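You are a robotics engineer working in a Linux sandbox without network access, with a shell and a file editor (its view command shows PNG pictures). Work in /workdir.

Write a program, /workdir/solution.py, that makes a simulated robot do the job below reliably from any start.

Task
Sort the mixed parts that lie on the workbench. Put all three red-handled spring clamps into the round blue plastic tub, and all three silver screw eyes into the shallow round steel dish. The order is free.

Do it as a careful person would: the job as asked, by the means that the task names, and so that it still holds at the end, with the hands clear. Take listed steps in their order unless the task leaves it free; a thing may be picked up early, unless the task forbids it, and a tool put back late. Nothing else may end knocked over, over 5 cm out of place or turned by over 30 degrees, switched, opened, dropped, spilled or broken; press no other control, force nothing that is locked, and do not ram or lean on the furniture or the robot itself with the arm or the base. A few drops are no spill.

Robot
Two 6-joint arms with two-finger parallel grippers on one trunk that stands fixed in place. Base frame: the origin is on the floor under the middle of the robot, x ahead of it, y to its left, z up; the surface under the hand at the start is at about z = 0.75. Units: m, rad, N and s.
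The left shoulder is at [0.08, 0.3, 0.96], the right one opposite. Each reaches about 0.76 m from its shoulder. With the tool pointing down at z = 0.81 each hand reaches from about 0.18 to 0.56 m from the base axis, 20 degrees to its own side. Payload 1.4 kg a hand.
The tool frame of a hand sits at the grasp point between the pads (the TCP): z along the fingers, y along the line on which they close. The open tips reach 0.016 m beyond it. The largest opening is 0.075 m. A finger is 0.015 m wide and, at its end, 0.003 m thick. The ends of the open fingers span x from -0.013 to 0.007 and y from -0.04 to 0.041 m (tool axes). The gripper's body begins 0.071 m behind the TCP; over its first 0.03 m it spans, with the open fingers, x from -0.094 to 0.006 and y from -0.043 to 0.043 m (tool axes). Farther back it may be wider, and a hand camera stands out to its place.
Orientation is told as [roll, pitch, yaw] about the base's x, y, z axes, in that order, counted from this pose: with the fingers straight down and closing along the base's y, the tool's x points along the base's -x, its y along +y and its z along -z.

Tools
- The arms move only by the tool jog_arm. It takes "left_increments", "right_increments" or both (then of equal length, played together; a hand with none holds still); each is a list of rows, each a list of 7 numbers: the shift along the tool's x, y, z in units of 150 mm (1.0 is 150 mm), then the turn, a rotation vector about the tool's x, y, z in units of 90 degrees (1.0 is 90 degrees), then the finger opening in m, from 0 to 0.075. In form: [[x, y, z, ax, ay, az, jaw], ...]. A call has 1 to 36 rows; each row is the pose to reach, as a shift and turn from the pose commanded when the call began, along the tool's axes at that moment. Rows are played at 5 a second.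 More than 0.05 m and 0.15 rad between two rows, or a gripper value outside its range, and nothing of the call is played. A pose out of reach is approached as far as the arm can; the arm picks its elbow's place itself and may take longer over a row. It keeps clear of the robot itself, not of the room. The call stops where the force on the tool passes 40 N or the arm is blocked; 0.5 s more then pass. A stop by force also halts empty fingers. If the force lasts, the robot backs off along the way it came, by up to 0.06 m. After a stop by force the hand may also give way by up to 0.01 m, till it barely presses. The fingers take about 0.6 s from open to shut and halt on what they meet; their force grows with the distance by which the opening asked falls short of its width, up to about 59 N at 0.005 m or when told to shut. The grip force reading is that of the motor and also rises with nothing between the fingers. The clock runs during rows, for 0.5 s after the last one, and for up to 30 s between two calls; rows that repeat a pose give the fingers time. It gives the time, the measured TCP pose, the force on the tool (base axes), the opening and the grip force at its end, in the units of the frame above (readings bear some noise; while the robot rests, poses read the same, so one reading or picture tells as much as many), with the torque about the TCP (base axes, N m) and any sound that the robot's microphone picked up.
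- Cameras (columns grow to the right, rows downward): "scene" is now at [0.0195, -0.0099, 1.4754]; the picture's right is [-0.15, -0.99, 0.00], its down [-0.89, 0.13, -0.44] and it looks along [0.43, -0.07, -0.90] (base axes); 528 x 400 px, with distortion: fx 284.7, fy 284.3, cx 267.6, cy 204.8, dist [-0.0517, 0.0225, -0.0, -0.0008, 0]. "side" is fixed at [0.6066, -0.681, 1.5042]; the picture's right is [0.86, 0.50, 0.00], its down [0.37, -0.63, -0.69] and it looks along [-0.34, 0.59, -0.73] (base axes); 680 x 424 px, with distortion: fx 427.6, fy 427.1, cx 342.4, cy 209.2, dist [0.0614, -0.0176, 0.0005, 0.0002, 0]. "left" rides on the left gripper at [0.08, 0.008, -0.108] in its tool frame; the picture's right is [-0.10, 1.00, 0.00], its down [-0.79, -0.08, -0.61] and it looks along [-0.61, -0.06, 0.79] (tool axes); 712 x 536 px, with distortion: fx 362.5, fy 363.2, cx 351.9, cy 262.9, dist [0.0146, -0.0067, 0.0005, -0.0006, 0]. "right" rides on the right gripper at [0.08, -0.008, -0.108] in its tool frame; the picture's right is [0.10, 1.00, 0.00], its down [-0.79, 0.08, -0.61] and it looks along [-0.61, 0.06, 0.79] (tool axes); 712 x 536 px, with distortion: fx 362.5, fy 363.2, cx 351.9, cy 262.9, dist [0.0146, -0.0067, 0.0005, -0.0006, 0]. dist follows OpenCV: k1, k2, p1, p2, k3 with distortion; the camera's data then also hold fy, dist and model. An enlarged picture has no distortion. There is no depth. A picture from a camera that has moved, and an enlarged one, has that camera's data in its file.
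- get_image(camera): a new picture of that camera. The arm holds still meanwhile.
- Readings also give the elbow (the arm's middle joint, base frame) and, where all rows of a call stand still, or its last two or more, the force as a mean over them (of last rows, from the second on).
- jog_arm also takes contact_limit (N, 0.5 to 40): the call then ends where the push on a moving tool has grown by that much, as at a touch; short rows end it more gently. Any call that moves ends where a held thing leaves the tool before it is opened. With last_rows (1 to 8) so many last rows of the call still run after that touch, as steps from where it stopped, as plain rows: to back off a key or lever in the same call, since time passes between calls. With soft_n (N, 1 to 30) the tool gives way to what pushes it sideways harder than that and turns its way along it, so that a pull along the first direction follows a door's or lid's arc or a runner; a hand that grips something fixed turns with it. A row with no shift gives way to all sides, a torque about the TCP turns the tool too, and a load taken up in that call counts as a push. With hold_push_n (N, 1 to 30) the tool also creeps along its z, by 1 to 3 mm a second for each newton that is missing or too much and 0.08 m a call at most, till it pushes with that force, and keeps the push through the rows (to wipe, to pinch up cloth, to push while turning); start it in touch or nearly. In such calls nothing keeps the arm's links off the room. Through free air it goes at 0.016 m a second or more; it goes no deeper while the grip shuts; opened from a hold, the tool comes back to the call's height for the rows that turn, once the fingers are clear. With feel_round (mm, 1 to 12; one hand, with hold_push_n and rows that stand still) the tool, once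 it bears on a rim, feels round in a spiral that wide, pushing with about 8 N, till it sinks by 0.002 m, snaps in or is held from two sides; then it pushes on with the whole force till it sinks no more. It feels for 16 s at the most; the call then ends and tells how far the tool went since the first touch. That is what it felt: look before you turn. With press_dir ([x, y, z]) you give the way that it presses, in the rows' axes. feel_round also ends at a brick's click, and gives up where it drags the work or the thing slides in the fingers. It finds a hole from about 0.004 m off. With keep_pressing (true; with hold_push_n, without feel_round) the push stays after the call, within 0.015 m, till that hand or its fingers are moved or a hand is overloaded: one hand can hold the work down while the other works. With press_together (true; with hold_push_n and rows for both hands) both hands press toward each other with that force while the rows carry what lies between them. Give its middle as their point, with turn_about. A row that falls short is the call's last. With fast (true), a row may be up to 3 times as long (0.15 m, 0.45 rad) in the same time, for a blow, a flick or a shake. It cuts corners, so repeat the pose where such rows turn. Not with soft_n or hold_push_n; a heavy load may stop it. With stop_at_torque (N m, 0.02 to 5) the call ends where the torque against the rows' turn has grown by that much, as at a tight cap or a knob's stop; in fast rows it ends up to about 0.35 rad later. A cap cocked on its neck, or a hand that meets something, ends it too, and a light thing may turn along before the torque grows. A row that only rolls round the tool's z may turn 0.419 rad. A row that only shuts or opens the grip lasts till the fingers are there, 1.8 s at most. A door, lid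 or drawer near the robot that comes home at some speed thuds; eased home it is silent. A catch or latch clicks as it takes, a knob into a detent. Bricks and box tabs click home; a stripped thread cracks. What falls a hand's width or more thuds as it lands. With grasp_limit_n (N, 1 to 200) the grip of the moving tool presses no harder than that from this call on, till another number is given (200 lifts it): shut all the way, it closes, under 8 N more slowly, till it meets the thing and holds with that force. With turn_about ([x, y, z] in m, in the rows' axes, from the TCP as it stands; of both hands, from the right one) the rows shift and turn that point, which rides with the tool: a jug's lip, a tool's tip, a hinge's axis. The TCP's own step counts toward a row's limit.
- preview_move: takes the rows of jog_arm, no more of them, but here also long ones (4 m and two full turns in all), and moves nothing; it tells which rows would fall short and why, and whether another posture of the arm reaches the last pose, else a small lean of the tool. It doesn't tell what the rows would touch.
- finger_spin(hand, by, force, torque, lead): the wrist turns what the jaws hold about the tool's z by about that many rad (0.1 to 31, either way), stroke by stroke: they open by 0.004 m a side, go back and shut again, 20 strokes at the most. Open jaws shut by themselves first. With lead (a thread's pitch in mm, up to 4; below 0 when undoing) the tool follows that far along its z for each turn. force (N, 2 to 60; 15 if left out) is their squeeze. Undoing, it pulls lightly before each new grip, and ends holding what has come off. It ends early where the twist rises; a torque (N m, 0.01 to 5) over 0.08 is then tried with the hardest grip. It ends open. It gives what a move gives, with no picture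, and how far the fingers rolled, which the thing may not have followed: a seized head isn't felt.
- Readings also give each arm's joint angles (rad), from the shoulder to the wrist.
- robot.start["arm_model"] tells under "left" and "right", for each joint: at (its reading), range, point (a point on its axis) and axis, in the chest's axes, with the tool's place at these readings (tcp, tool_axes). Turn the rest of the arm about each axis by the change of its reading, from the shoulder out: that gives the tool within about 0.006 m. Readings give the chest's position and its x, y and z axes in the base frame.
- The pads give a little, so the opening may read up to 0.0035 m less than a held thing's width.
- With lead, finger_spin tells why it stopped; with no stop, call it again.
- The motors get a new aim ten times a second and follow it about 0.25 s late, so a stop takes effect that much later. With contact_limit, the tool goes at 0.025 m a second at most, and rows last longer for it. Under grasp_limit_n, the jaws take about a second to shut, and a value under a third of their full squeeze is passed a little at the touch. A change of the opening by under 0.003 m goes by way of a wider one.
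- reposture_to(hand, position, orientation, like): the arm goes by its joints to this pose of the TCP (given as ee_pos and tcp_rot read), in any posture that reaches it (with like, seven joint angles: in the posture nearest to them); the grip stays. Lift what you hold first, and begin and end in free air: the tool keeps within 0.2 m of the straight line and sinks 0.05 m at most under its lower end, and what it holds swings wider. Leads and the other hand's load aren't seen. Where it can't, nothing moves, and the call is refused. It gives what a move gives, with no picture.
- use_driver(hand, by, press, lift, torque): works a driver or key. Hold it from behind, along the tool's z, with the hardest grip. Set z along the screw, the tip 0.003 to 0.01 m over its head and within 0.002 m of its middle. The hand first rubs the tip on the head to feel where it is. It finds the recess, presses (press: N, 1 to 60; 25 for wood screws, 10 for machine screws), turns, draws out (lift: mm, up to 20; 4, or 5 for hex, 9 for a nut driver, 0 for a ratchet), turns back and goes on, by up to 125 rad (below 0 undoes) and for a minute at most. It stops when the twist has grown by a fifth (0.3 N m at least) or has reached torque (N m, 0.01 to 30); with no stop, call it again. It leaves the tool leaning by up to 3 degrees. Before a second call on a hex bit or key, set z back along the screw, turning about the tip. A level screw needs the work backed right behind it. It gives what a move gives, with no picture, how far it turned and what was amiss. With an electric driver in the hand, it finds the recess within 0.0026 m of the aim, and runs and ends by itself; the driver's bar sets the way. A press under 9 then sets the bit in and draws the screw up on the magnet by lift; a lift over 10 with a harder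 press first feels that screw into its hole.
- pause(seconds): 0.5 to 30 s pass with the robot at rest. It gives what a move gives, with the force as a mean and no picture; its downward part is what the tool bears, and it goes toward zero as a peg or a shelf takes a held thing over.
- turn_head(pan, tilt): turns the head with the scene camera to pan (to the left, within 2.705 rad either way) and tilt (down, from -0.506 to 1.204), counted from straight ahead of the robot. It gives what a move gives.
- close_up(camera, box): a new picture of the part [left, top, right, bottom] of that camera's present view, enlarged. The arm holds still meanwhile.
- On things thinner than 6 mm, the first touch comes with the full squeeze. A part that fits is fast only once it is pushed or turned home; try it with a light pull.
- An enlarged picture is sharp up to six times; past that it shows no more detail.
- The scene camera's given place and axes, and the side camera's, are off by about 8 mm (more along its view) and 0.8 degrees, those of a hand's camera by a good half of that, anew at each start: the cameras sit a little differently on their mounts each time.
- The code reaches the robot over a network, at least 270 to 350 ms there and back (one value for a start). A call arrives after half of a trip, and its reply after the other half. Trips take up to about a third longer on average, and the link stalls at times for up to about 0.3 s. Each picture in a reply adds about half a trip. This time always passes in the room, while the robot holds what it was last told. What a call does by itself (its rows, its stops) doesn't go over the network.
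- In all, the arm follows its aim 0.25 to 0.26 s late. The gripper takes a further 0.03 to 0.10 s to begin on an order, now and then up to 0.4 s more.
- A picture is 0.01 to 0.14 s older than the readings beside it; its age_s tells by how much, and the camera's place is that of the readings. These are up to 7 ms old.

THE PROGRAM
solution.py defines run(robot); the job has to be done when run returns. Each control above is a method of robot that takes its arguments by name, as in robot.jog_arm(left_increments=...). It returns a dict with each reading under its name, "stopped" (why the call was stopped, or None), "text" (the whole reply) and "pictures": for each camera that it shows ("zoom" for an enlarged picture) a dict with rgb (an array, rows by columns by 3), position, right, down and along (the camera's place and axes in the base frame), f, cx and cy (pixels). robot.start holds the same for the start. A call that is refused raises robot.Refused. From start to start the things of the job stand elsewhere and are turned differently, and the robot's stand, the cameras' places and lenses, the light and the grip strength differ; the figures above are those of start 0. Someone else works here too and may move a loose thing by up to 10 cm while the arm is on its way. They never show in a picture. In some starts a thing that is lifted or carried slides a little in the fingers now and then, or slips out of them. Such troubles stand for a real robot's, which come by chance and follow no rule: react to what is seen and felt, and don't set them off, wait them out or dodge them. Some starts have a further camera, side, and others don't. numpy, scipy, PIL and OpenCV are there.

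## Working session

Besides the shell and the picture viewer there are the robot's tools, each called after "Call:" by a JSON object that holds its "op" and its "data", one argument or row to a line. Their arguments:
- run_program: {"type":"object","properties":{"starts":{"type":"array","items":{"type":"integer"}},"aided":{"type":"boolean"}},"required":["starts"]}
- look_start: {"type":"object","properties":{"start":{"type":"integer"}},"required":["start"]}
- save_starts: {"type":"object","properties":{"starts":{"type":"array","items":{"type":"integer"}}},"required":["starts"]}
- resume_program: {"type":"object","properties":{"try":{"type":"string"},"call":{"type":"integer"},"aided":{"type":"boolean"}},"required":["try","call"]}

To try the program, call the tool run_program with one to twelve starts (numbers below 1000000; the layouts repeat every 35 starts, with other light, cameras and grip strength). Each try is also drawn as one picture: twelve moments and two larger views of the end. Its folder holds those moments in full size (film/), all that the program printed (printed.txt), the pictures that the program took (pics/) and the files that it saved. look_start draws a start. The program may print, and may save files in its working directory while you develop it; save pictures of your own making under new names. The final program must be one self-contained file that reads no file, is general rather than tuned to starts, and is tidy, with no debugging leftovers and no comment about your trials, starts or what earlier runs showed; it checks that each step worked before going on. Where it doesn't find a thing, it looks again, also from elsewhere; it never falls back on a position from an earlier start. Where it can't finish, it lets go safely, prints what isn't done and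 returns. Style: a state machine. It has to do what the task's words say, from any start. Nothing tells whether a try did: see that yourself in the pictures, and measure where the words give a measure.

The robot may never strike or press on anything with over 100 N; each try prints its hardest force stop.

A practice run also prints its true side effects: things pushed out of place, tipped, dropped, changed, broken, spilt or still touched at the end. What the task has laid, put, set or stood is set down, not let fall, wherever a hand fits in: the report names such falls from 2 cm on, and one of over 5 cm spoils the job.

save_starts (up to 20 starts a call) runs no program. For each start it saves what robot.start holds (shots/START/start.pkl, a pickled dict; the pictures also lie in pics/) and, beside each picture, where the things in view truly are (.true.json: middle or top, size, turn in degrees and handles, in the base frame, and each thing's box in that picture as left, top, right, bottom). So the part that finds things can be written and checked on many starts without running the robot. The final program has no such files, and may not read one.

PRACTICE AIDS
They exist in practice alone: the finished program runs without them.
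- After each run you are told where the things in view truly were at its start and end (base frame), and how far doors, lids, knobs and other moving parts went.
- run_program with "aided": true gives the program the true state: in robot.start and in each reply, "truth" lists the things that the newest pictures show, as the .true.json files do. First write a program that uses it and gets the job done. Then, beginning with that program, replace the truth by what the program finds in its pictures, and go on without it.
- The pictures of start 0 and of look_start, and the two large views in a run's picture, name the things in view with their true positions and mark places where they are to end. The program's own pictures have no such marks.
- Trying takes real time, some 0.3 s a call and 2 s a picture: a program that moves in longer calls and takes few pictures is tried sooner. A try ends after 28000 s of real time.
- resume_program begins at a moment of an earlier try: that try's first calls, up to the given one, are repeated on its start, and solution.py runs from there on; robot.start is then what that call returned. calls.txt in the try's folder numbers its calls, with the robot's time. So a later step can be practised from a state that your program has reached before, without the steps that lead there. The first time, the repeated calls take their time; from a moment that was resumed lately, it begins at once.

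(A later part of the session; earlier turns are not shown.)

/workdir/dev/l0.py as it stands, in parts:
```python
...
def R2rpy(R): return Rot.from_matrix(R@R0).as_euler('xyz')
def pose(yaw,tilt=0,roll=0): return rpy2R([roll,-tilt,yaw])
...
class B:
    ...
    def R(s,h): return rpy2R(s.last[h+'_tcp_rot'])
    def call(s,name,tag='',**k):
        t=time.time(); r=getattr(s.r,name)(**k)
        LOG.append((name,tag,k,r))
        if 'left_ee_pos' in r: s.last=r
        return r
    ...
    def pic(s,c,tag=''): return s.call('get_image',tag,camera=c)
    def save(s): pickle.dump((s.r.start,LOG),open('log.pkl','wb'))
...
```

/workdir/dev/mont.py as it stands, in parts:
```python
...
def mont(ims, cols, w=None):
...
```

View /workdir/dev/m1.png

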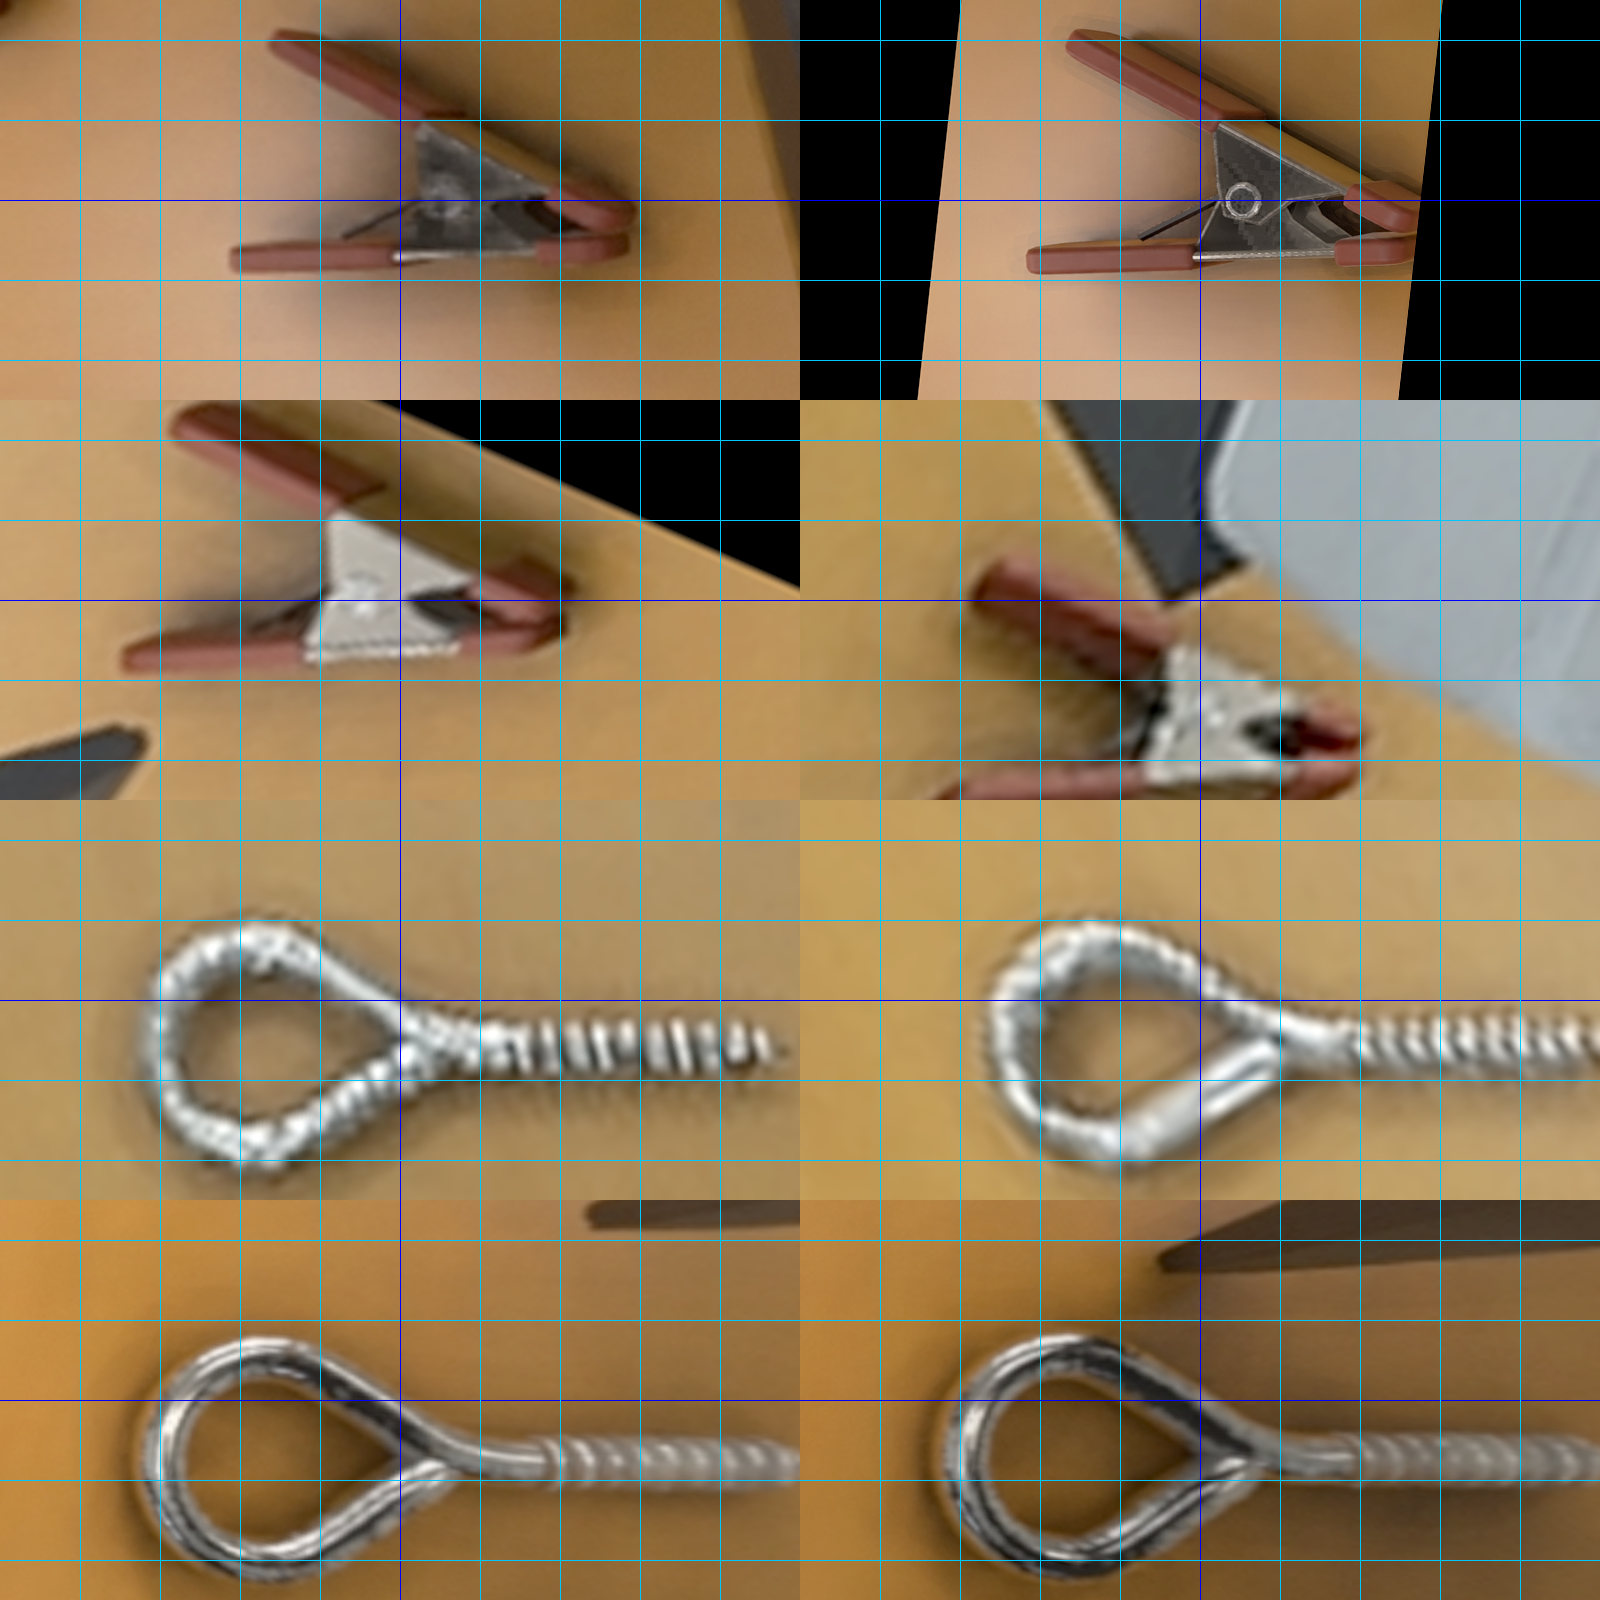

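```bash
cd /workdir
cat > dev/e4.py <<'E'
def proj(c,P):
    d=np.atleast_2d(P)-c['position']; z=d@c['along']
    return np.c_[c['cx']+c['f']*(d@c['right'])/z,c['cy']+c['f']*(d@c['down'])/z]
def run(robot):
    b=B(robot)
    def rep(h,p,R,tag=''):
        try: r=b.call('reposture_to',tag,hand=h,position=list(map(float,p)),orientation=list(map(float,R2rpy(R))))
        except robot.Refused as e: print('refused',e)
    TIP=np.array([0,0,.016])
    def go(h,p,R,**k): return b.go(h,np.array(p)-R@TIP,R,**k)
    def park(h): s=1 if h=='left' else -1; rep(h,[.13,.55*s,1.0],pose(1.3*s))
    try:
        park('left'); park('right')
        b.call('turn_head',pan=0,tilt=1.05)
        r=b.pic('scene'); c=r['pictures']['scene']; T=r['truth']
        for y in (-.4,-.05,.3):
            uv=proj(c,[[.2,y,.75],[.72,y,.75]]); v0,v1=uv[1,1],uv[0,1]; u=uv[:,0].mean(); w=(v1-v0)*.66
            b.call('close_up','survey',camera='scene',box=[int(u-w),int(v0),int(u+w),int(v1)])
        for h,name,box,s in (('right','spring clamp','nut tub',-1),('left','screw eye','steel parts dish',1)):
            base=np.array([.06,.3*s])
            az=lambda p:np.arctan2(p[1]-base[1],p[0]-base[0])
            t=[t for t in T if t['name']==box][0]; p=t['centre']; R=pose(az(p),.45)
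            rep(h,[.33,.2*s,.98],pose(0,.2))
            go(h,[*p[:2],.92],R,jaw=.02); b.pic(h,'box')
            go(h,[*p[:2],.865],R); T=b.pic(h,'box')['truth']+T
            ts=sorted([t for t in r['truth'] if t['name']==name],key=lambda t:abs(t['centre'][0]-.4))[:2]
            for t in ts:
                p=t['centre']; y=az(p)+(np.radians(t['yaw'])-az(p)+np.pi/2)%np.pi-np.pi/2; R=pose(y,.15)
                go(h,[*p[:2],.87],R,jaw=.05); b.pic(h,'hi')
                if np.hypot(*(np.array(p[:2])-[t for t in T if t['name']=='nut tub'][0]['centre'][:2]))>.15 and p[1]>-.4:
                    go(h,[*p[:2],.785],R,step=.01,contact_limit=8); b.pic(h,'lo')
                    go(h,[*p[:2],.87],R)
            park(h)
    finally: b.save()
E
cat dev/l0.py dev/e4.py > solution.py
```

```text
(no output)
```

Call:
{"op": "run_program", "data": {
  "starts": [1,2,5,10,13,14,16,17],
  "aided": true
}}

```text
start 1: the program ran to its end; ended at 62 s after 36 calls; force stops 0; side effects: none; picture: runs/005_start1/film.png
truly, at the start (base frame, m): spring clamp middle [0.466, -0.099, 0.756], turned 94.0 degrees; nut tub middle [0.559, -0.155, 0.792], turned -107.0 degrees; spring clamp middle [0.571, -0.396, 0.756], turned 51.0 degrees; spring clamp middle [0.514, -0.312, 0.756], turned 153.0 degrees; screw eye middle [0.465, 0.304, 0.753], turned -85.0 degrees; steel parts dish middle [0.543, 0.086, 0.771], turned -10.0 degrees; screw eye middle [0.379, 0.026, 0.753], turned 9.0 degrees; screw eye middle [0.553, 0.225, 0.753], turned 7.0 degrees; clamp lever middle [0.481, -0.097, 0.756], turned to -0.0 degrees (shut 0.0, open 27.0); clamp lever middle [0.52, -0.297, 0.756], turned to -0.0 degrees (shut 0.0, open 27.0); clamp lever middle [0.584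, -0.406, 0.756], turned to -0.0 degrees (shut 0.0, open 27.0)
truly, at the end (base frame, m): spring clamp middle [0.466, -0.099, 0.756], turned 94.0 degrees; nut tub middle [0.559, -0.155, 0.792], turned -107.0 degrees; spring clamp middle [0.571, -0.396, 0.756], turned 51.0 degrees; spring clamp middle [0.514, -0.312, 0.756], turned 153.0 degrees; screw eye middle [0.465, 0.304, 0.753], turned -85.0 degrees; steel parts dish middle [0.543, 0.086, 0.771], turned -10.0 degrees; screw eye middle [0.379, 0.026, 0.753], turned 9.0 degrees; screw eye middle [0.553, 0.225, 0.753], turned 7.0 degrees
truly, parts that move: clamp lever turns from 0 (shut) to 27 (open) degrees: -0 at the start, -0 to -0 on the way, -0 at the end; clamp lever turns from 0 (shut) to 27 (open) degrees: -0 at the start, -0 to -0 on the way, -0 at the end; clamp lever turns from 0 (shut) to 27 (open) degrees: -0 at the start, -0 to -0 on the way, -0 at the end; capture button slides from 0 (shut) to 2 (open) mm: -0 at the start, -0 to -0 on the way, -0 at the end; clamp lever turns from 0 (shut) to 27 (open) degrees: -0 at the start, -0 to -0 on the way, -0 at the end
 right t 12.4 err mm [-2.3 -0.8  3.1] rot deg [-0.4 -0.7 -0.4] F [2.1, 0.9, 0.7] w 0.0204 0.0 None []
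 right t 14.3 err mm [ 0.3 -0.1  5.9] rot deg [ 0.  -0.4 -0.1] F [-2.3, 1.1, 1.8] w 0.0204 0.1 None []
 right t 18.2 err mm [ 0.8 -3.1 -3.3] rot deg [ 0.3  0.2 -0.1] F [2.8, 0.9, 0.6] w 0.0504 0.1 None []
 right t 23.4 err mm [ 0.5  3.3 -0. ] rot deg [-0.2  0.1  1. ] F [-2.9, 0.4, -0.7] w 0.0504 0.0 None []
 right t 28.4 err mm [ 2.3 -0.8  3.8] rot deg [-0.1 -0.2  0. ] F [2.0, 0.1, 0.5] w 0.0504 0.1 None []
 right t 30.4 err mm [ -3.3   0.2 -12.5] rot deg [ 0.   1.5 -0. ] F [-4.9, -0.2, -2.8] w 0.0504 0.1 None []
 left t 37.1 err mm [-1.   2.5  6.2] rot deg [-0.2 -0.6  0.5] F [-10.9, 5.2, -3.0] w 0.0199 0.2 None []
 left t 39.3 err mm [0.6 0.5 3.8] rot deg [ 0.1 -0.4  0. ] F [5.2, -2.4, 2.4] w 0.0199 0.1 None []
 left t 42.0 err mm [ -0.2  -0.1 -12.2] rot deg [ 0.3  1.2 -0.6] F [4.6, -3.4, 0.7] w 0.0496 0.0 None []
 left t 46.5 err mm [ 1.4 -2.5 11.7] rot deg [-0.7 -0.5  0.2] F [3.1, -1.8, 1.4] w 0.0496 0.1 None []
 left t 48.6 err mm [ -2.9   1.5 -13.1] rot deg [0.6 1.1 0.1] F [-0.9, 1.6, -2.3] w 0.0496 0.0 None []
 left t 52.3 err mm [ 0.9 -1.2  9.7] rot deg [ 0.3 -1.2  0.1] F [-4.4, -0.1, 0.1] w 0.0496 0.1 None []
 left t 57.6 err mm [ 2.2 -0.4  3.9] rot deg [-0.3 -0.4 -0.3] F [1.0, -1.0, 1.9] w 0.0496 0.1 None []
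 left t 59.7 err mm [ -4.5  -0.9 -12.5] rot deg [-0.1  1.6 -0.3] F [-2.0, -0.1, -3.8] w 0.0496 0.0 None []

start 2: the program ran to its end; ended at 60 s after 36 calls; force stops 0; side effects: none; picture: runs/005_start2/film.png
truly, at the start (base frame, m): spring clamp middle [0.427, -0.182, 0.756], turned 106.0 degrees; nut tub middle [0.557, -0.179, 0.792], turned 163.0 degrees; spring clamp middle [0.551, -0.434, 0.756], turned -14.0 degrees; spring clamp middle [0.379, -0.198, 0.756], turned 87.0 degrees; screw eye middle [0.498, 0.2, 0.753], turned -39.0 degrees; steel parts dish middle [0.532, 0.006, 0.771], turned 87.0 degrees; screw eye middle [0.364, -0.038, 0.753], turned 76.0 degrees; screw eye middle [0.431, 0.325, 0.753], turned 167.0 degrees; clamp lever middle [0.395, -0.198, 0.756], turned to -0.0 degrees (shut 0.0, open 27.0); clamp lever middle [0.442, -0.177, 0.756], turned to -0.0 degrees (shut 0.0, open 27.0)
truly, at the end (base frame, m): spring clamp middle [0.427, -0.182, 0.756], turned 106.0 degrees; nut tub middle [0.557, -0.179, 0.792], turned 163.0 degrees; spring clamp middle [0.551, -0.434, 0.756], turned -14.0 degrees; spring clamp middle [0.379, -0.198, 0.756], turned 87.0 degrees; screw eye middle [0.498, 0.2, 0.753], turned -39.0 degrees; steel parts dish middle [0.532, 0.006, 0.771], turned 87.0 degrees; screw eye middle [0.364, -0.038, 0.753], turned 76.0 degrees; screw eye middle [0.431, 0.325, 0.753], turned 167.0 degrees
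truly, parts that move: clamp lever turns from 0 (shut) to 27 (open) degrees: -0 at the start, -0 to -0 on the way, -0 at the end; clamp lever turns from 0 (shut) to 27 (open) degrees: -0 at the start, -0 to -0 on the way, -0 at the end; clamp lever turns from 0 (shut) to 27 (open) degrees: -0 at the start, -0 to -0 on the way, -0 at the end
 right t 12.6 err mm [-3.9 -2.8  5.7] rot deg [-0.3 -0.3 -0.3] F [-9.6, -2.3, -2.4] w 0.0196 0.0 None []
 right t 14.6 err mm [4.8 1.2 4.8] rot deg [-0.  -1.  -0.1] F [0.7, -0.1, 1.0] w 0.0196 0.1 None []
 right t 18.2 err mm [-0.9 -1.  -8.8] rot deg [ 0.5  1.  -0.3] F [6.1, 0.1, -1.1] w 0.0496 0.0 None []
 right t 22.6 err mm [1.2 0.5 6.7] rot deg [ 0.1 -0.8  0.4] F [1.3, -0.3, 1.8] w 0.0496 0.1 None []
 right t 24.7 err mm [-4.9 -1.9 -9.5] rot deg [-0.6  1.3 -0. ] F [0.7, -0.9, -2.7] w 0.0496 0.0 None []
 right t 26.1 err mm [ 1.1 -0.3  8.3] rot deg [ 0.2 -1.1 -0.4] F [-6.5, -1.8, -1.2] w 0.0496 0.1 None []
 left t 33.9 err mm [2.4 5.1 7.5] rot deg [-0.4 -0.7  0.9] F [-8.8, 5.4, -2.9] w 0.02 0.0 None []
 left t 35.9 err mm [-3.7  0.3 -8.9] rot deg [ 0.6  1.  -0.4] F [-9.4, 4.7, -1.4] w 0.02 0.0 None []
 left t 39.5 err mm [ 5.  -3.8 -2.7] rot deg [-0.1 -0.6 -0.2] F [8.5, -0.1, 0.4] w 0.0498 0.0 None []
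 left t 44.2 err mm [-0.3 -0.6  9. ] rot deg [ 0.1 -0.8 -0.3] F [-4.1, -0.4, 2.3] w 0.0498 0.1 None []
 left t 46.2 err mm [ -4.4  -0.2 -11.7] rot deg [-0.2  1.5 -0.1] F [1.5, -0.5, -1.6] w 0.0498 0.0 None []
 left t 50.0 err mm [4.9 4.5 9.3] rot deg [-0.  -1.   0.7] F [-0.7, -0.5, 0.6] w 0.0498 0.2 None []
 left t 55.3 err mm [ 0.8 -2.1  4.3] rot deg [-0.  -0.5 -0.3] F [-2.0, 4.6, 1.5] w 0.0498 0.0 None []
 left t 57.3 err mm [ -2.6   1.5 -15.5] rot deg [ 1.1  1.4 -0.2] F [-3.4, 4.1, -2.7] w 0.0498 0.1 None []

start 5: the program ran to its end; ended at 51 s after 33 calls; force stops 0; side effects: none; picture: runs/005_start5/film.png
truly, at the start (base frame, m): spring clamp middle [0.314, -0.294, 0.756], turned 137.0 degrees; nut tub middle [0.418, -0.241, 0.792], turned -11.0 degrees; spring clamp middle [0.451, -0.467, 0.756], turned -66.0 degrees; spring clamp middle [0.376, -0.383, 0.756], turned -161.0 degrees; screw eye middle [0.449, 0.141, 0.753], turned 118.0 degrees; steel parts dish middle [0.445, -0.002, 0.771], turned -4.0 degrees; screw eye middle [0.29, -0.095, 0.753], turned 18.0 degrees; screw eye middle [0.334, 0.279, 0.753], turned 23.0 degrees; clamp lever middle [0.324, -0.282, 0.756], turned to -0.0 degrees (shut 0.0, open 27.0); clamp lever middle [0.37, -0.368, 0.756], turned to -0.0 degrees (shut 0.0, open 27.0); clamp tray middle [0.562, 0.31, 0.766], turned -90.0 degrees; clamp lever middle [0.437, -0.474, 0.756], turned to -0.0 degrees (shut 0.0, open 27.0); eye tray middle [0.562, 0.465, 0.766], turned -90.0 degrees
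truly, at the end (base frame, m): spring clamp middle [0.314, -0.294, 0.756], turned 137.0 degrees; nut tub middle [0.418, -0.241, 0.792], turned -11.0 degrees; spring clamp middle [0.451, -0.467, 0.756], turned -66.0 degrees; spring clamp middle [0.376, -0.383, 0.756], turned -161.0 degrees; screw eye middle [0.449, 0.141, 0.753], turned 118.0 degrees; steel parts dish middle [0.445, -0.002, 0.771], turned -4.0 degrees; screw eye middle [0.29, -0.095, 0.753], turned 18.0 degrees; screw eye middle [0.334, 0.279, 0.753], turned 23.0 degrees; clamp lever middle [0.37, -0.368, 0.756], turned to -0.0 degrees (shut 0.0, open 27.0); clamp lever middle [0.437, -0.474, 0.756], turned to -0.0 degrees (shut 0.0, open 27.0); clamp lever middle [0.324, -0.282, 0.756], turned to -0.0 degrees (shut 0.0, open 27.0)
truly, parts that move: clamp lever turns from 0 (shut) to 27 (open) degrees: -0 at the start, -0 to -0 on the way, -0 at the end; clamp lever turns from 0 (shut) to 27 (open) degrees: -0 at the start, -0 to -0 on the way, -0 at the end; clamp lever turns from 0 (shut) to 27 (open) degrees: -0 at the start, -0 to -0 on the way, -0 at the end; capture button slides from 0 (shut) to 2 (open) mm: -0 at the start, -0 to -0 on the way, -0 at the end
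 right t 11.5 err mm [-1.5 -0.5  5.9] rot deg [-0.3 -1.  -0.3] F [-0.3, 1.1, 2.8] w 0.0195 0.0 None []
 right t 13.5 err mm [0.7 0.8 0.4] rot deg [ 0.1  0.1 -0. ] F [-2.4, 0.0, 3.2] w 0.0195 0.1 None []
 right t 16.1 err mm [-1.7  0.8 -3.5] rot deg [ 0.1  0.3 -0.1] F [-6.7, 0.9, -0.5] w 0.0499 0.0 None []
 right t 20.3 err mm [1.4 1.  2.2] rot deg [ 0.2 -0.2  0.8] F [-5.3, 2.7, -0.6] w 0.0499 0.0 None []
 left t 27.2 err mm [-3.7  2.5  2. ] rot deg [ 0.4 -0.5  0.6] F [-6.0, 4.3, -0.9] w 0.0197 0.1 None []
 left t 29.1 err mm [ 3.6 -3.9  6.7] rot deg [-0.4 -0.7 -0.1] F [4.4, -3.4, 1.0] w 0.0197 0.0 None []
 left t 31.5 err mm [-0.6  0.1 -2.4] rot deg [ 0.   0.5 -0.3] F [1.9, -0.8, 0.0] w 0.0497 0.0 None []
 left t 36.2 err mm [2.8 0.1 3. ] rot deg [-0.1 -0.2 -0.3] F [-1.6, 0.9, 1.4] w 0.0497 0.0 None []
 left t 38.3 err mm [ -2.5   2.  -12.7] rot deg [ 0.6  1.4 -0.1] F [-0.8, 0.3, -2.4] w 0.0497 0.0 None []
 left t 41.8 err mm [ 0.7 -2.8  3.3] rot deg [-0.6 -0.4 -0.4] F [4.6, 0.4, 0.6] w 0.0497 0.1 None []
 left t 46.9 err mm [2.6 0.  3.7] rot deg [-0.4 -1.2  0.3] F [-1.4, 0.3, 1.1] w 0.0497 0.2 None []
 left t 49.0 err mm [-5.4  0.6 -7.3] rot deg [0.4 1.5 0.1] F [-2.3, 0.7, -2.5] w 0.0497 0.0 None []

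start 10: the program ran to its end; ended at 56 s after 36 calls; force stops 0; side effects: none; picture: runs/005_start10/film.png
truly, at the start (base frame, m): spring clamp middle [0.365, -0.229, 0.756], turned -32.0 degrees; nut tub middle [0.487, -0.067, 0.792], turned -38.0 degrees; spring clamp middle [0.574, -0.216, 0.756], turned -162.0 degrees; spring clamp middle [0.464, -0.202, 0.756], turned -174.0 degrees; screw eye middle [0.492, 0.222, 0.753], turned -155.0 degrees; steel parts dish middle [0.53, 0.1, 0.771], turned -90.0 degrees; screw eye middle [0.405, 0.202, 0.753], turned -81.0 degrees; screw eye middle [0.421, 0.324, 0.753], turned 144.0 degrees; clamp lever middle [0.357, -0.243, 0.756], turned to -0.0 degrees (shut 0.0, open 27.0); clamp lever middle [0.461, -0.187, 0.756], turned to -0.0 degrees (shut 0.0, open 27.0); clamp lever middle [0.569, -0.201, 0.756], turned to -0.0 degrees (shut 0.0, open 27.0)
truly, at the end (base frame, m): spring clamp middle [0.365, -0.229, 0.756], turned -32.0 degrees; nut tub middle [0.487, -0.067, 0.792], turned -38.0 degrees; spring clamp middle [0.574, -0.216, 0.756], turned -162.0 degrees; spring clamp middle [0.464, -0.202, 0.756], turned -174.0 degrees; screw eye middle [0.492, 0.222, 0.753], turned -155.0 degrees; steel parts dish middle [0.53, 0.1, 0.771], turned -90.0 degrees; screw eye middle [0.405, 0.202, 0.753], turned -81.0 degrees; screw eye middle [0.421, 0.324, 0.753], turned 144.0 degrees
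truly, parts that move: clamp lever turns from 0 (shut) to 27 (open) degrees: -0 at the start, -0 to -0 on the way, -0 at the end; clamp lever turns from 0 (shut) to 27 (open) degrees: -0 at the start, -0 to -0 on the way, -0 at the end; clamp lever turns from 0 (shut) to 27 (open) degrees: -0 at the start, -0 to -0 on the way, -0 at the end; capture button slides from 0 (shut) to 2 (open) mm: -0 at the start, -0 to -0 on the way, -0 at the end; clamp lever turns from 0 (shut) to 27 (open) degrees: -0 at the start, -0 to -0 on the way, -0 at the end
 right t 12.7 err mm [-3.3 -5.7  4.1] rot deg [-0.5 -0.1 -0.8] F [-9.1, -4.9, -2.6] w 0.02 0.1 None []
 right t 14.4 err mm [3.3 2.5 4.6] rot deg [ 0.6 -0.6  0.2] F [0.5, 0.3, 2.1] w 0.02 0.0 None []
 right t 17.8 err mm [ 1.9  1.1 -8.6] rot deg [-0.3  0.8  0.8] F [4.6, 0.6, -1.2] w 0.0502 0.1 None []
 right t 22.2 err mm [-0.4  0.4  6.9] rot deg [ 0.2 -0.6 -0. ] F [-0.6, -0.4, 0.4] w 0.0502 0.0 None []
 right t 24.2 err mm [-4.4  0.7 -7.9] rot deg [-0.3  1.3 -0.1] F [-1.3, -0.1, -3.4] w 0.0502 0.3 None []
 right t 26.2 err mm [ 4.8 -4.4  9. ] rot deg [-0.  -1.6 -0.8] F [-9.1, -1.0, -2.3] w 0.0502 0.0 None []
 left t 33.3 err mm [-0.2  4.1  3.7] rot deg [ 0.1 -0.5  0.9] F [-9.0, 4.5, -2.4] w 0.0196 0.1 None []
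 left t 35.0 err mm [0.7 0.4 5.7] rot deg [-0.3 -0.3  0.1] F [0.9, 0.1, 1.7] w 0.0196 0.1 None []
 left t 38.2 err mm [  0.2  -3.  -10.8] rot deg [ 0.3  1.  -0.6] F [-1.7, -0.8, -1.4] w 0.0495 0.0 None []
 left t 42.5 err mm [1.8 0.5 9. ] rot deg [-0.2 -0.7 -0.2] F [-0.6, -1.0, 2.1] w 0.0495 0.0 None []
 left t 44.5 err mm [ -4.6   1.8 -11.4] rot deg [ 0.4  0.9 -0.3] F [-3.5, 1.7, -2.3] w 0.0495 0.0 None []
 left t 46.7 err mm [ 0.1 -1.8  7.1] rot deg [-0.5 -0.6 -0.2] F [-3.3, 0.4, -1.0] w 0.0495 0.0 None []
 left t 51.7 err mm [5.5 0.1 4.2] rot deg [ 0.1 -0.5  0.2] F [-0.3, -0.7, 1.9] w 0.0495 0.0 None []
 left t 53.7 err mm [-4.6  0.4 -9.7] rot deg [0.  1.6 0.1] F [-1.9, -0.6, -2.6] w 0.0495 0.0 None []

start 13: the program ran to its end; ended at 53 s after 36 calls; force stops 0; side effects: none; picture: runs/005_start13/film.png
truly, at the start (base frame, m): spring clamp middle [0.432, -0.239, 0.756], turned -29.0 degrees; nut tub middle [0.476, -0.143, 0.792], turned 179.0 degrees; spring clamp middle [0.532, -0.354, 0.756], turned -10.0 degrees; spring clamp middle [0.351, -0.251, 0.756], turned 162.0 degrees; screw eye middle [0.455, 0.189, 0.753], turned 32.0 degrees; steel parts dish middle [0.493, 0.007, 0.771], turned -91.0 degrees; screw eye middle [0.338, -0.048, 0.753], turned -13.0 degrees; screw eye middle [0.345, 0.192, 0.753], turned -13.0 degrees; clamp lever middle [0.355, -0.236, 0.756], turned to -0.0 degrees (shut 0.0, open 27.0); clamp lever middle [0.425, -0.254, 0.756], turned to -0.0 degrees (shut 0.0, open 27.0); clamp tray middle [0.612, 0.36, 0.766], turned -90.0 degrees; clamp lever middle [0.53, -0.37, 0.756], turned to -0.0 degrees (shut 0.0, open 27.0)
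truly, at the end (base frame, m): spring clamp middle [0.432, -0.239, 0.756], turned -29.0 degrees; nut tub middle [0.476, -0.143, 0.792], turned 179.0 degrees; spring clamp middle [0.532, -0.354, 0.756], turned -10.0 degrees; spring clamp middle [0.351, -0.251, 0.756], turned 162.0 degrees; screw eye middle [0.455, 0.189, 0.753], turned 32.0 degrees; steel parts dish middle [0.493, 0.007, 0.771], turned -91.0 degrees; screw eye middle [0.338, -0.048, 0.753], turned -13.0 degrees; screw eye middle [0.345, 0.192, 0.753], turned -13.0 degrees
truly, parts that move: clamp lever turns from 0 (shut) to 27 (open) degrees: -0 at the start, -0 to -0 on the way, -0 at the end; clamp lever turns from 0 (shut) to 27 (open) degrees: -0 at the start, -0 to -0 on the way, -0 at the end; clamp lever turns from 0 (shut) to 27 (open) degrees: -0 at the start, -0 to -0 on the way, -0 at the end; capture button slides from 0 (shut) to 2 (open) mm: -0 at the start, -0 to -0 on the way, -0 at the end; clamp lever turns from 0 (shut) to 27 (open) degrees: -0 at the start, -0 to -0 on the way, -0 at the end
 right t 11.4 err mm [-1.5 -3.   5.3] rot deg [-0.2 -0.2 -0.7] F [-7.6, -3.6, -1.7] w 0.0194 0.0 None []
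 right t 13.2 err mm [2.1 1.7 2.8] rot deg [ 0.  -0.8 -0.2] F [1.1, -0.4, 1.3] w 0.0194 0.1 None []
 right t 16.1 err mm [-1.4  2.5 -3.6] rot deg [0.3 0.6 1.1] F [-6.3, -0.6, -1.4] w 0.0498 0.1 None []
 right t 18.0 err mm [ 1.8 -1.9 -4.1] rot deg [-0.5  0.6 -0.9] F [5.2, 2.6, 0.6] w 0.0498 0.1 None []
 right t 22.6 err mm [1.1 0.1 6.1] rot deg [ 0.1 -1.   0.2] F [0.3, 1.0, 1.6] w 0.0498 0.0 None []
 right t 24.5 err mm [-3.4 -0.1 -8.9] rot deg [0.  1.4 0.2] F [0.1, -0.4, -3.5] w 0.0498 0.1 None []
 left t 31.1 err mm [-1.8  2.3  4.8] rot deg [-0.  -0.6  0.9] F [-9.7, 6.6, -3.0] w 0.0199 0.1 None []
 left t 32.8 err mm [1.4 0.2 4.8] rot deg [-0.  -0.2 -0.1] F [-3.3, 2.6, 0.9] w 0.0199 0.0 None []
 left t 36.0 err mm [  2.1  -0.8 -11.4] rot deg [ 0.   1.  -1.3] F [2.4, -0.3, -0.9] w 0.05 0.0 None []
 left t 40.2 err mm [ 2.3 -0.  10. ] rot deg [-0.1 -0.8  0. ] F [1.0, -0.3, 1.1] w 0.05 0.1 None []
 left t 42.2 err mm [ -3.6   0.8 -11.5] rot deg [0.4 1.1 0.2] F [1.0, -0.2, -3.4] w 0.05 0.0 None []
 left t 44.4 err mm [ 2.8 -0.6  3.4] rot deg [ 0.1 -0.1  1. ] F [5.8, -2.4, 0.8] w 0.05 0.0 None []
 left t 49.2 err mm [ 2.  -1.2  5.3] rot deg [-0.2 -1.2  0. ] F [-0.8, 1.2, 2.0] w 0.05 0.0 None []
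 left t 51.1 err mm [ -4.2   1.3 -10.3] rot deg [ 0.5  1.2 -0.1] F [0.2, -0.4, -2.8] w 0.05 0.1 None []

start 14: the program ran to its end; ended at 57 s after 36 calls; force stops 0; side effects: none; picture: runs/005_start14/film.png
truly, at the start (base frame, m): spring clamp middle [0.42, -0.007, 0.756], turned -157.0 degrees; nut tub middle [0.448, -0.148, 0.792], turned 98.0 degrees; spring clamp middle [0.395, -0.306, 0.756], turned -66.0 degrees; spring clamp middle [0.441, -0.242, 0.756], turned 20.0 degrees; screw eye middle [0.405, 0.325, 0.753], turned 163.0 degrees; steel parts dish middle [0.43, 0.1, 0.771], turned -90.0 degrees; screw eye middle [0.278, 0.018, 0.753], turned -174.0 degrees; screw eye middle [0.347, 0.243, 0.753], turned 148.0 degrees; clamp lever middle [0.413, 0.008, 0.756], turned to -0.0 degrees (shut 0.0, open 27.0); clamp lever middle [0.381, -0.313, 0.756], turned to -0.0 degrees (shut 0.0, open 27.0); clamp lever middle [0.448, -0.257, 0.756], turned to -0.0 degrees (shut 0.0, open 27.0)
truly, at the end (base frame, m): spring clamp middle [0.42, -0.007, 0.756], turned -157.0 degrees; nut tub middle [0.448, -0.148, 0.792], turned 98.0 degrees; spring clamp middle [0.395, -0.306, 0.756], turned -66.0 degrees; spring clamp middle [0.441, -0.242, 0.756], turned 20.0 degrees; screw eye middle [0.405, 0.325, 0.753], turned 163.0 degrees; steel parts dish middle [0.43, 0.1, 0.771], turned -90.0 degrees; screw eye middle [0.278, 0.018, 0.753], turned -174.0 degrees; screw eye middle [0.347, 0.243, 0.753], turned 148.0 degrees; clamp lever middle [0.381, -0.313, 0.756], turned to -0.0 degrees (shut 0.0, open 27.0); clamp lever middle [0.448, -0.257, 0.756], turned to -0.0 degrees (shut 0.0, open 27.0); capture button middle [0.575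, -0.57, 0.784], slid to -0.0 (shut 0.0, open 0.002); peg stand middle [0.793, -0.304, 0.792], turned -76.0 degrees; clamp lever middle [0.413, 0.008, 0.756], turned to -0.0 degrees (shut 0.0, open 27.0)
truly, parts that move: clamp lever turns from 0 (shut) to 27 (open) degrees: -0 at the start, -0 to -0 on the way, -0 at the end; clamp lever turns from 0 (shut) to 27 (open) degrees: -0 at the start, -0 to -0 on the way, -0 at the end; clamp lever turns from 0 (shut) to 27 (open) degrees: -0 at the start, -0 to -0 on the way, -0 at the end; clamp lever turns from 0 (shut) to 27 (open) degrees: -0 at the start, -0 to -0 on the way, -0 at the end; capture button slides from 0 (shut) to 2 (open) mm: -0 at the start, -0 to -0 on the way, -0 at the end
 right t 12.0 err mm [-1.9 -4.8  5. ] rot deg [-0.4 -0.7 -0.8] F [-5.8, -2.6, -0.1] w 0.0207 0.2 None []
 right t 14.2 err mm [3.4 0.7 2.3] rot deg [ 0.2 -0.8 -0.1] F [-4.6, -1.6, 1.4] w 0.0207 0.1 None []
 right t 18.1 err mm [-2.1  2.5 -5.2] rot deg [0.  0.9 1.1] F [-4.0, 0.8, -2.0] w 0.0502 0.0 None []
 right t 22.7 err mm [4.5 0.8 5.8] rot deg [ 0.1 -0.5  0.2] F [-2.2, 0.6, 3.6] w 0.0502 0.0 None []
 right t 24.6 err mm [-4.   0.  -8.9] rot deg [ 0.2  1.3 -0.3] F [-4.8, 1.3, -1.5] w 0.0502 0.2 None []
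 right t 28.1 err mm [ 5.7 -3.3  8.1] rot deg [-0.  -1.4 -0.9] F [-8.8, -7.8, -1.3] w 0.0502 0.0 None []
 left t 34.3 err mm [-5.4  4.4  0.7] rot deg [0.7 0.4 0.5] F [-5.5, 4.0, -1.1] w 0.0205 0.1 None []
 left t 36.1 err mm [ 4.1 -3.5  3.3] rot deg [-0.5 -0.9 -0.1] F [-3.6, 1.0, 0.1] w 0.0205 0.1 None []
 left t 39.0 err mm [ 1.4 -3.6 -1.6] rot deg [-0.1  0.1 -0.6] F [-5.2, -0.7, -0.9] w 0.0503 0.0 None []
 left t 43.9 err mm [1.6 1.1 2.7] rot deg [ 0.  -0.3 -0.1] F [0.3, 0.0, 2.1] w 0.0503 0.1 None []
 left t 45.9 err mm [ -6.   -0.2 -10.5] rot deg [-0.1  1.  -0.2] F [0.4, -0.8, -2.6] w 0.0503 0.0 None []
 left t 47.5 err mm [6.4 1.9 3.2] rot deg [-0.1 -0.2  0.1] F [0.1, 0.3, -0.8] w 0.0503 0.2 None []
 left t 52.4 err mm [1.  0.7 5.9] rot deg [-0.2 -0.8  0.1] F [-0.8, 0.6, 2.3] w 0.0503 0.0 None []
 left t 54.4 err mm [-3.1  0.  -7.8] rot deg [ 0.2  0.8 -0.2] F [0.8, 1.1, -3.0] w 0.0503 0.1 None []

start 16: the program ran to its end; ended at 60 s after 39 calls; force stops 0; side effects: none; picture: runs/005_start16/film.png
truly, at the start (base frame, m): spring clamp middle [0.268, -0.175, 0.756], turned 105.0 degrees; nut tub middle [0.463, -0.222, 0.792], turned -173.0 degrees; spring clamp middle [0.334, -0.303, 0.756], turned -179.0 degrees; spring clamp middle [0.306, -0.384, 0.756], turned -65.0 degrees; screw eye middle [0.463, 0.139, 0.753], turned -36.0 degrees; steel parts dish middle [0.434, -0.022, 0.771], turned 12.0 degrees; screw eye middle [0.278, 0.037, 0.753], turned -73.0 degrees; screw eye middle [0.282, 0.179, 0.753], turned 81.0 degrees; clamp lever middle [0.283, -0.17, 0.756], turned to -0.0 degrees (shut 0.0, open 27.0); clamp lever middle [0.333, -0.288, 0.756], turned to -0.0 degrees (shut 0.0, open 27.0); clamp lever middle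 [0.292, -0.391, 0.756], turned to -0.0 degrees (shut 0.0, open 27.0); clamp tray middle [0.562, 0.31, 0.766], turned -90.0 degrees; eye tray middle [0.562, 0.465, 0.766], turned -90.0 degrees
truly, at the end (base frame, m): spring clamp middle [0.268, -0.175, 0.756], turned 105.0 degrees; nut tub middle [0.463, -0.222, 0.792], turned -173.0 degrees; spring clamp middle [0.334, -0.303, 0.756], turned -179.0 degrees; spring clamp middle [0.306, -0.384, 0.756], turned -65.0 degrees; screw eye middle [0.463, 0.139, 0.753], turned -36.0 degrees; steel parts dish middle [0.434, -0.022, 0.771], turned 12.0 degrees; screw eye middle [0.278, 0.037, 0.753], turned -73.0 degrees; screw eye middle [0.282, 0.179, 0.753], turned 81.0 degrees; clamp lever middle [0.292, -0.391, 0.756], turned to -0.0 degrees (shut 0.0, open 27.0); clamp lever middle [0.333, -0.288, 0.756], turned to -0.0 degrees (shut 0.0, open 27.0)
truly, parts that move: clamp lever turns from 0 (shut) to 27 (open) degrees: -0 at the start, -0 to -0 on the way, -0 at the end; clamp lever turns from 0 (shut) to 27 (open) degrees: -0 at the start, -0 to -0 on the way, -0 at the end; clamp lever turns from 0 (shut) to 27 (open) degrees: -0 at the start, -0 to -0 on the way, -0 at the end; capture button slides from 0 (shut) to 2 (open) mm: -0 at the start, -0 to -0 on the way, -0 at the end
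 right t 11.1 err mm [-4.8 -1.1  4.5] rot deg [-0.3 -0.3 -0.1] F [-1.0, -0.3, 0.5] w 0.02 0.1 None []
 right t 12.9 err mm [6.3 0.2 5. ] rot deg [-0.  -0.9 -0.2] F [0.7, 1.2, 2.4] w 0.02 0.0 None []
 right t 15.3 err mm [ 2.   1.  -6.4] rot deg [0.1 0.4 0.2] F [3.8, 0.3, 0.1] w 0.05 0.0 None []
 right t 19.7 err mm [-1.4 -0.7  4.9] rot deg [ 0.  -0.2 -0. ] F [-0.1, 0.3, 1.7] w 0.05 0.1 None []
 right t 21.6 err mm [-4.6 -0.5 -7.9] rot deg [-0.   1.1 -0. ] F [0.0, 0.4, -3.0] w 0.05 0.1 None []
 right t 24.4 err mm [ 7.  -1.   2.9] rot deg [ 0.2 -1.1  0.4] F [2.8, 0.1, -1.1] w 0.05 0.0 None []
 right t 29.2 err mm [-3.2  0.2  3.1] rot deg [ 0.   0.3 -0.1] F [-1.1, 0.9, 1.4] w 0.05 0.0 None []
 right t 31.1 err mm [-4.   2.6 -6.3] rot deg [ 0.3  1.  -0.1] F [-0.3, -0.8, -2.9] w 0.05 0.1 None []
 left t 37.5 err mm [-2.   5.8  4.4] rot deg [ 0.5 -0.6  0.7] F [-7.0, 6.7, -2.5] w 0.0205 0.1 None []
 left t 39.3 err mm [ 2.4 -4.2  5.5] rot deg [-0.6 -0.5 -0.1] F [3.4, -1.7, 1.9] w 0.0205 0.1 None []
 left t 41.7 err mm [-0.2 -2.4 -6.1] rot deg [-0.   0.2 -0.5] F [-6.4, 1.0, -0.1] w 0.0502 0.0 None []
 left t 46.4 err mm [1.7 0.3 5.1] rot deg [-0.1 -0.2 -0.1] F [-3.5, 1.1, 3.5] w 0.0502 0.0 None []
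 left t 48.4 err mm [ -2.8   2.5 -12.2] rot deg [ 0.4  1.2 -0.1] F [-1.2, 0.7, -2.6] w 0.0502 0.0 None []
 left t 51.2 err mm [ 3.2 -2.5  3. ] rot deg [ 0.1 -0.8  0.8] F [3.5, -1.6, 1.1] w 0.0502 0.1 None []
 left t 56.1 err mm [-2.  -1.3  4.2] rot deg [-0.3 -0.2 -0.3] F [0.3, 0.2, 2.3] w 0.0502 0.0 None []
 left t 58.0 err mm [-1.7  2.9 -7. ] rot deg [ 0.4  0.9 -0.1] F [-0.6, -0.6, -1.6] w 0.0502 0.1 None []

start 17: the program ran to its end; ended at 57 s after 36 calls; force stops 0; side effects: none; picture: runs/005_start17/film.png
truly, at the start (base frame, m): spring clamp middle [0.394, -0.262, 0.756], turned -79.0 degrees; nut tub middle [0.373, -0.11, 0.792], turned 6.0 degrees; spring clamp middle [0.49, -0.353, 0.756], turned 24.0 degrees; spring clamp middle [0.321, -0.223, 0.756], turned -172.0 degrees; screw eye middle [0.351, 0.198, 0.753], turned 176.0 degrees; steel parts dish middle [0.43, 0.05, 0.771], turned -90.0 degrees; screw eye middle [0.274, 0.038, 0.753], turned -65.0 degrees; screw eye middle [0.343, 0.28, 0.753], turned -154.0 degrees; clamp lever middle [0.318, -0.208, 0.756], turned to -0.0 degrees (shut 0.0, open 27.0); clamp lever middle [0.379, -0.266, 0.756], turned to -0.0 degrees (shut 0.0, open 27.0); clamp lever middle [0.497, -0.367, 0.756], turned to -0.0 degrees (shut 0.0, open 27.0)
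truly, at the end (base frame, m): spring clamp middle [0.394, -0.262, 0.756], turned -79.0 degrees; nut tub middle [0.373, -0.11, 0.792], turned 6.0 degrees; spring clamp middle [0.49, -0.353, 0.756], turned 24.0 degrees; spring clamp middle [0.321, -0.223, 0.756], turned -172.0 degrees; screw eye middle [0.351, 0.198, 0.753], turned 176.0 degrees; steel parts dish middle [0.43, 0.05, 0.771], turned -90.0 degrees; screw eye middle [0.274, 0.038, 0.753], turned -65.0 degrees; screw eye middle [0.343, 0.28, 0.753], turned -154.0 degrees; clamp lever middle [0.379, -0.266, 0.756], turned to -0.0 degrees (shut 0.0, open 27.0)
truly, parts that move: clamp lever turns from 0 (shut) to 27 (open) degrees: -0 at the start, -0 to -0 on the way, -0 at the end; clamp lever turns from 0 (shut) to 27 (open) degrees: -0 at the start, -0 to -0 on the way, -0 at the end; clamp lever turns from 0 (shut) to 27 (open) degrees: -0 at the start, -0 to -0 on the way, -0 at the end; clamp lever turns from 0 (shut) to 27 (open) degrees: -0 at the start, -0 to -0 on the way, -0 at the end; capture button slides from 0 (shut) to 2 (open) mm: -0 at the start, -0 to -0 on the way, -0 at the end
 right t 12.1 err mm [ 0.6 -2.   5.7] rot deg [ 0.4 -1.  -0.9] F [1.6, 0.1, 2.5] w 0.0195 0.0 None []
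 right t 14.0 err mm [-1.   0.9  0.7] rot deg [0.  0.2 0.4] F [-2.5, -2.8, 1.5] w 0.0195 0.1 None []
 right t 18.8 err mm [-2.2  0.3 -3.5] rot deg [-0.6  0.2  1.1] F [-2.0, 0.4, 0.6] w 0.0495 0.1 None []
 right t 23.4 err mm [4.  0.1 3.1] rot deg [-0.1 -0.4 -0.1] F [-0.5, 1.4, 1.8] w 0.0495 0.1 None []
 right t 25.3 err mm [-4.3 -0.  -9. ] rot deg [ 0.   1.4 -0.2] F [-0.3, -0.3, -3.2] w 0.0495 0.0 None []
 right t 28.8 err mm [ 4.  -1.3  3.7] rot deg [-0.1 -0.4 -1.1] F [-0.6, -1.0, -0.8] w 0.0495 0.1 None []
 left t 35.5 err mm [-1.7  4.9  1.1] rot deg [ 0.4 -0.2  1. ] F [-3.7, 3.7, -1.4] w 0.0198 0.0 None []
 left t 37.2 err mm [ 3.9 -3.2  5.3] rot deg [-0.3 -0.7 -0.1] F [0.3, 0.3, 2.9] w 0.0198 0.1 None []
 left t 39.8 err mm [ 1.3 -1.4 -6.8] rot deg [-0.1  0.6 -1.1] F [-0.8, -0.4, -0.8] w 0.0501 0.0 None []
 left t 44.4 err mm [-0.1  0.9  6.1] rot deg [ 0.1 -0.6  0. ] F [1.9, -2.5, 2.2] w 0.0501 0.1 None []
 left t 46.4 err mm [-2.3  1.9 -8.3] rot deg [0.6 0.8 0.2] F [0.5, 0.0, -2.9] w 0.0501 0.0 None []
 left t 48.3 err mm [ 4.  -4.1  2.8] rot deg [-0.8 -0.2  0. ] F [1.6, -1.2, -1.4] w 0.0501 0.0 None []
 left t 53.2 err mm [-0.5  2.1  4.4] rot deg [ 0.3 -0.6  0.2] F [-1.8, 0.0, 2.8] w 0.0501 0.0 None []
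 left t 55.2 err mm [-3.7  1.2 -7.9] rot deg [ 0.2  0.9 -0. ] F [1.1, 0.7, -3.3] w 0.0501 0.1 None []
```

```bash
cd /workdir; cat > dev/data.py <<'E'
import pickle,glob,numpy as np
def load(run):
    st,L=pickle.load(open(run+'/log.pkl','rb')); out=[]; last=st
    truth={}
    for n,t,k,r in L:
        if 'left_ee_pos' in r: last=r
        for c,p in r['pictures'].items(): out.append(dict(tag=t,cam=k['camera'],kind=c,pic=p,read=last,truth=r.get('truth',[])))
    return st,out
E
python3 - <<'E'
import sys; sys.path.insert(0,'dev')
from data import *; from mont import *
ims=[]
for s in (1,5,13,16,17):
    st,D=load(f'runs/005_start{s}')
    ims+=[d['pic']['rgb'][...,::-1] for d in D if d['tag']=='survey'][::-1]
cv2.imwrite('dev/m1.png',mont(ims,3))
E
```

```text
(no output)
```

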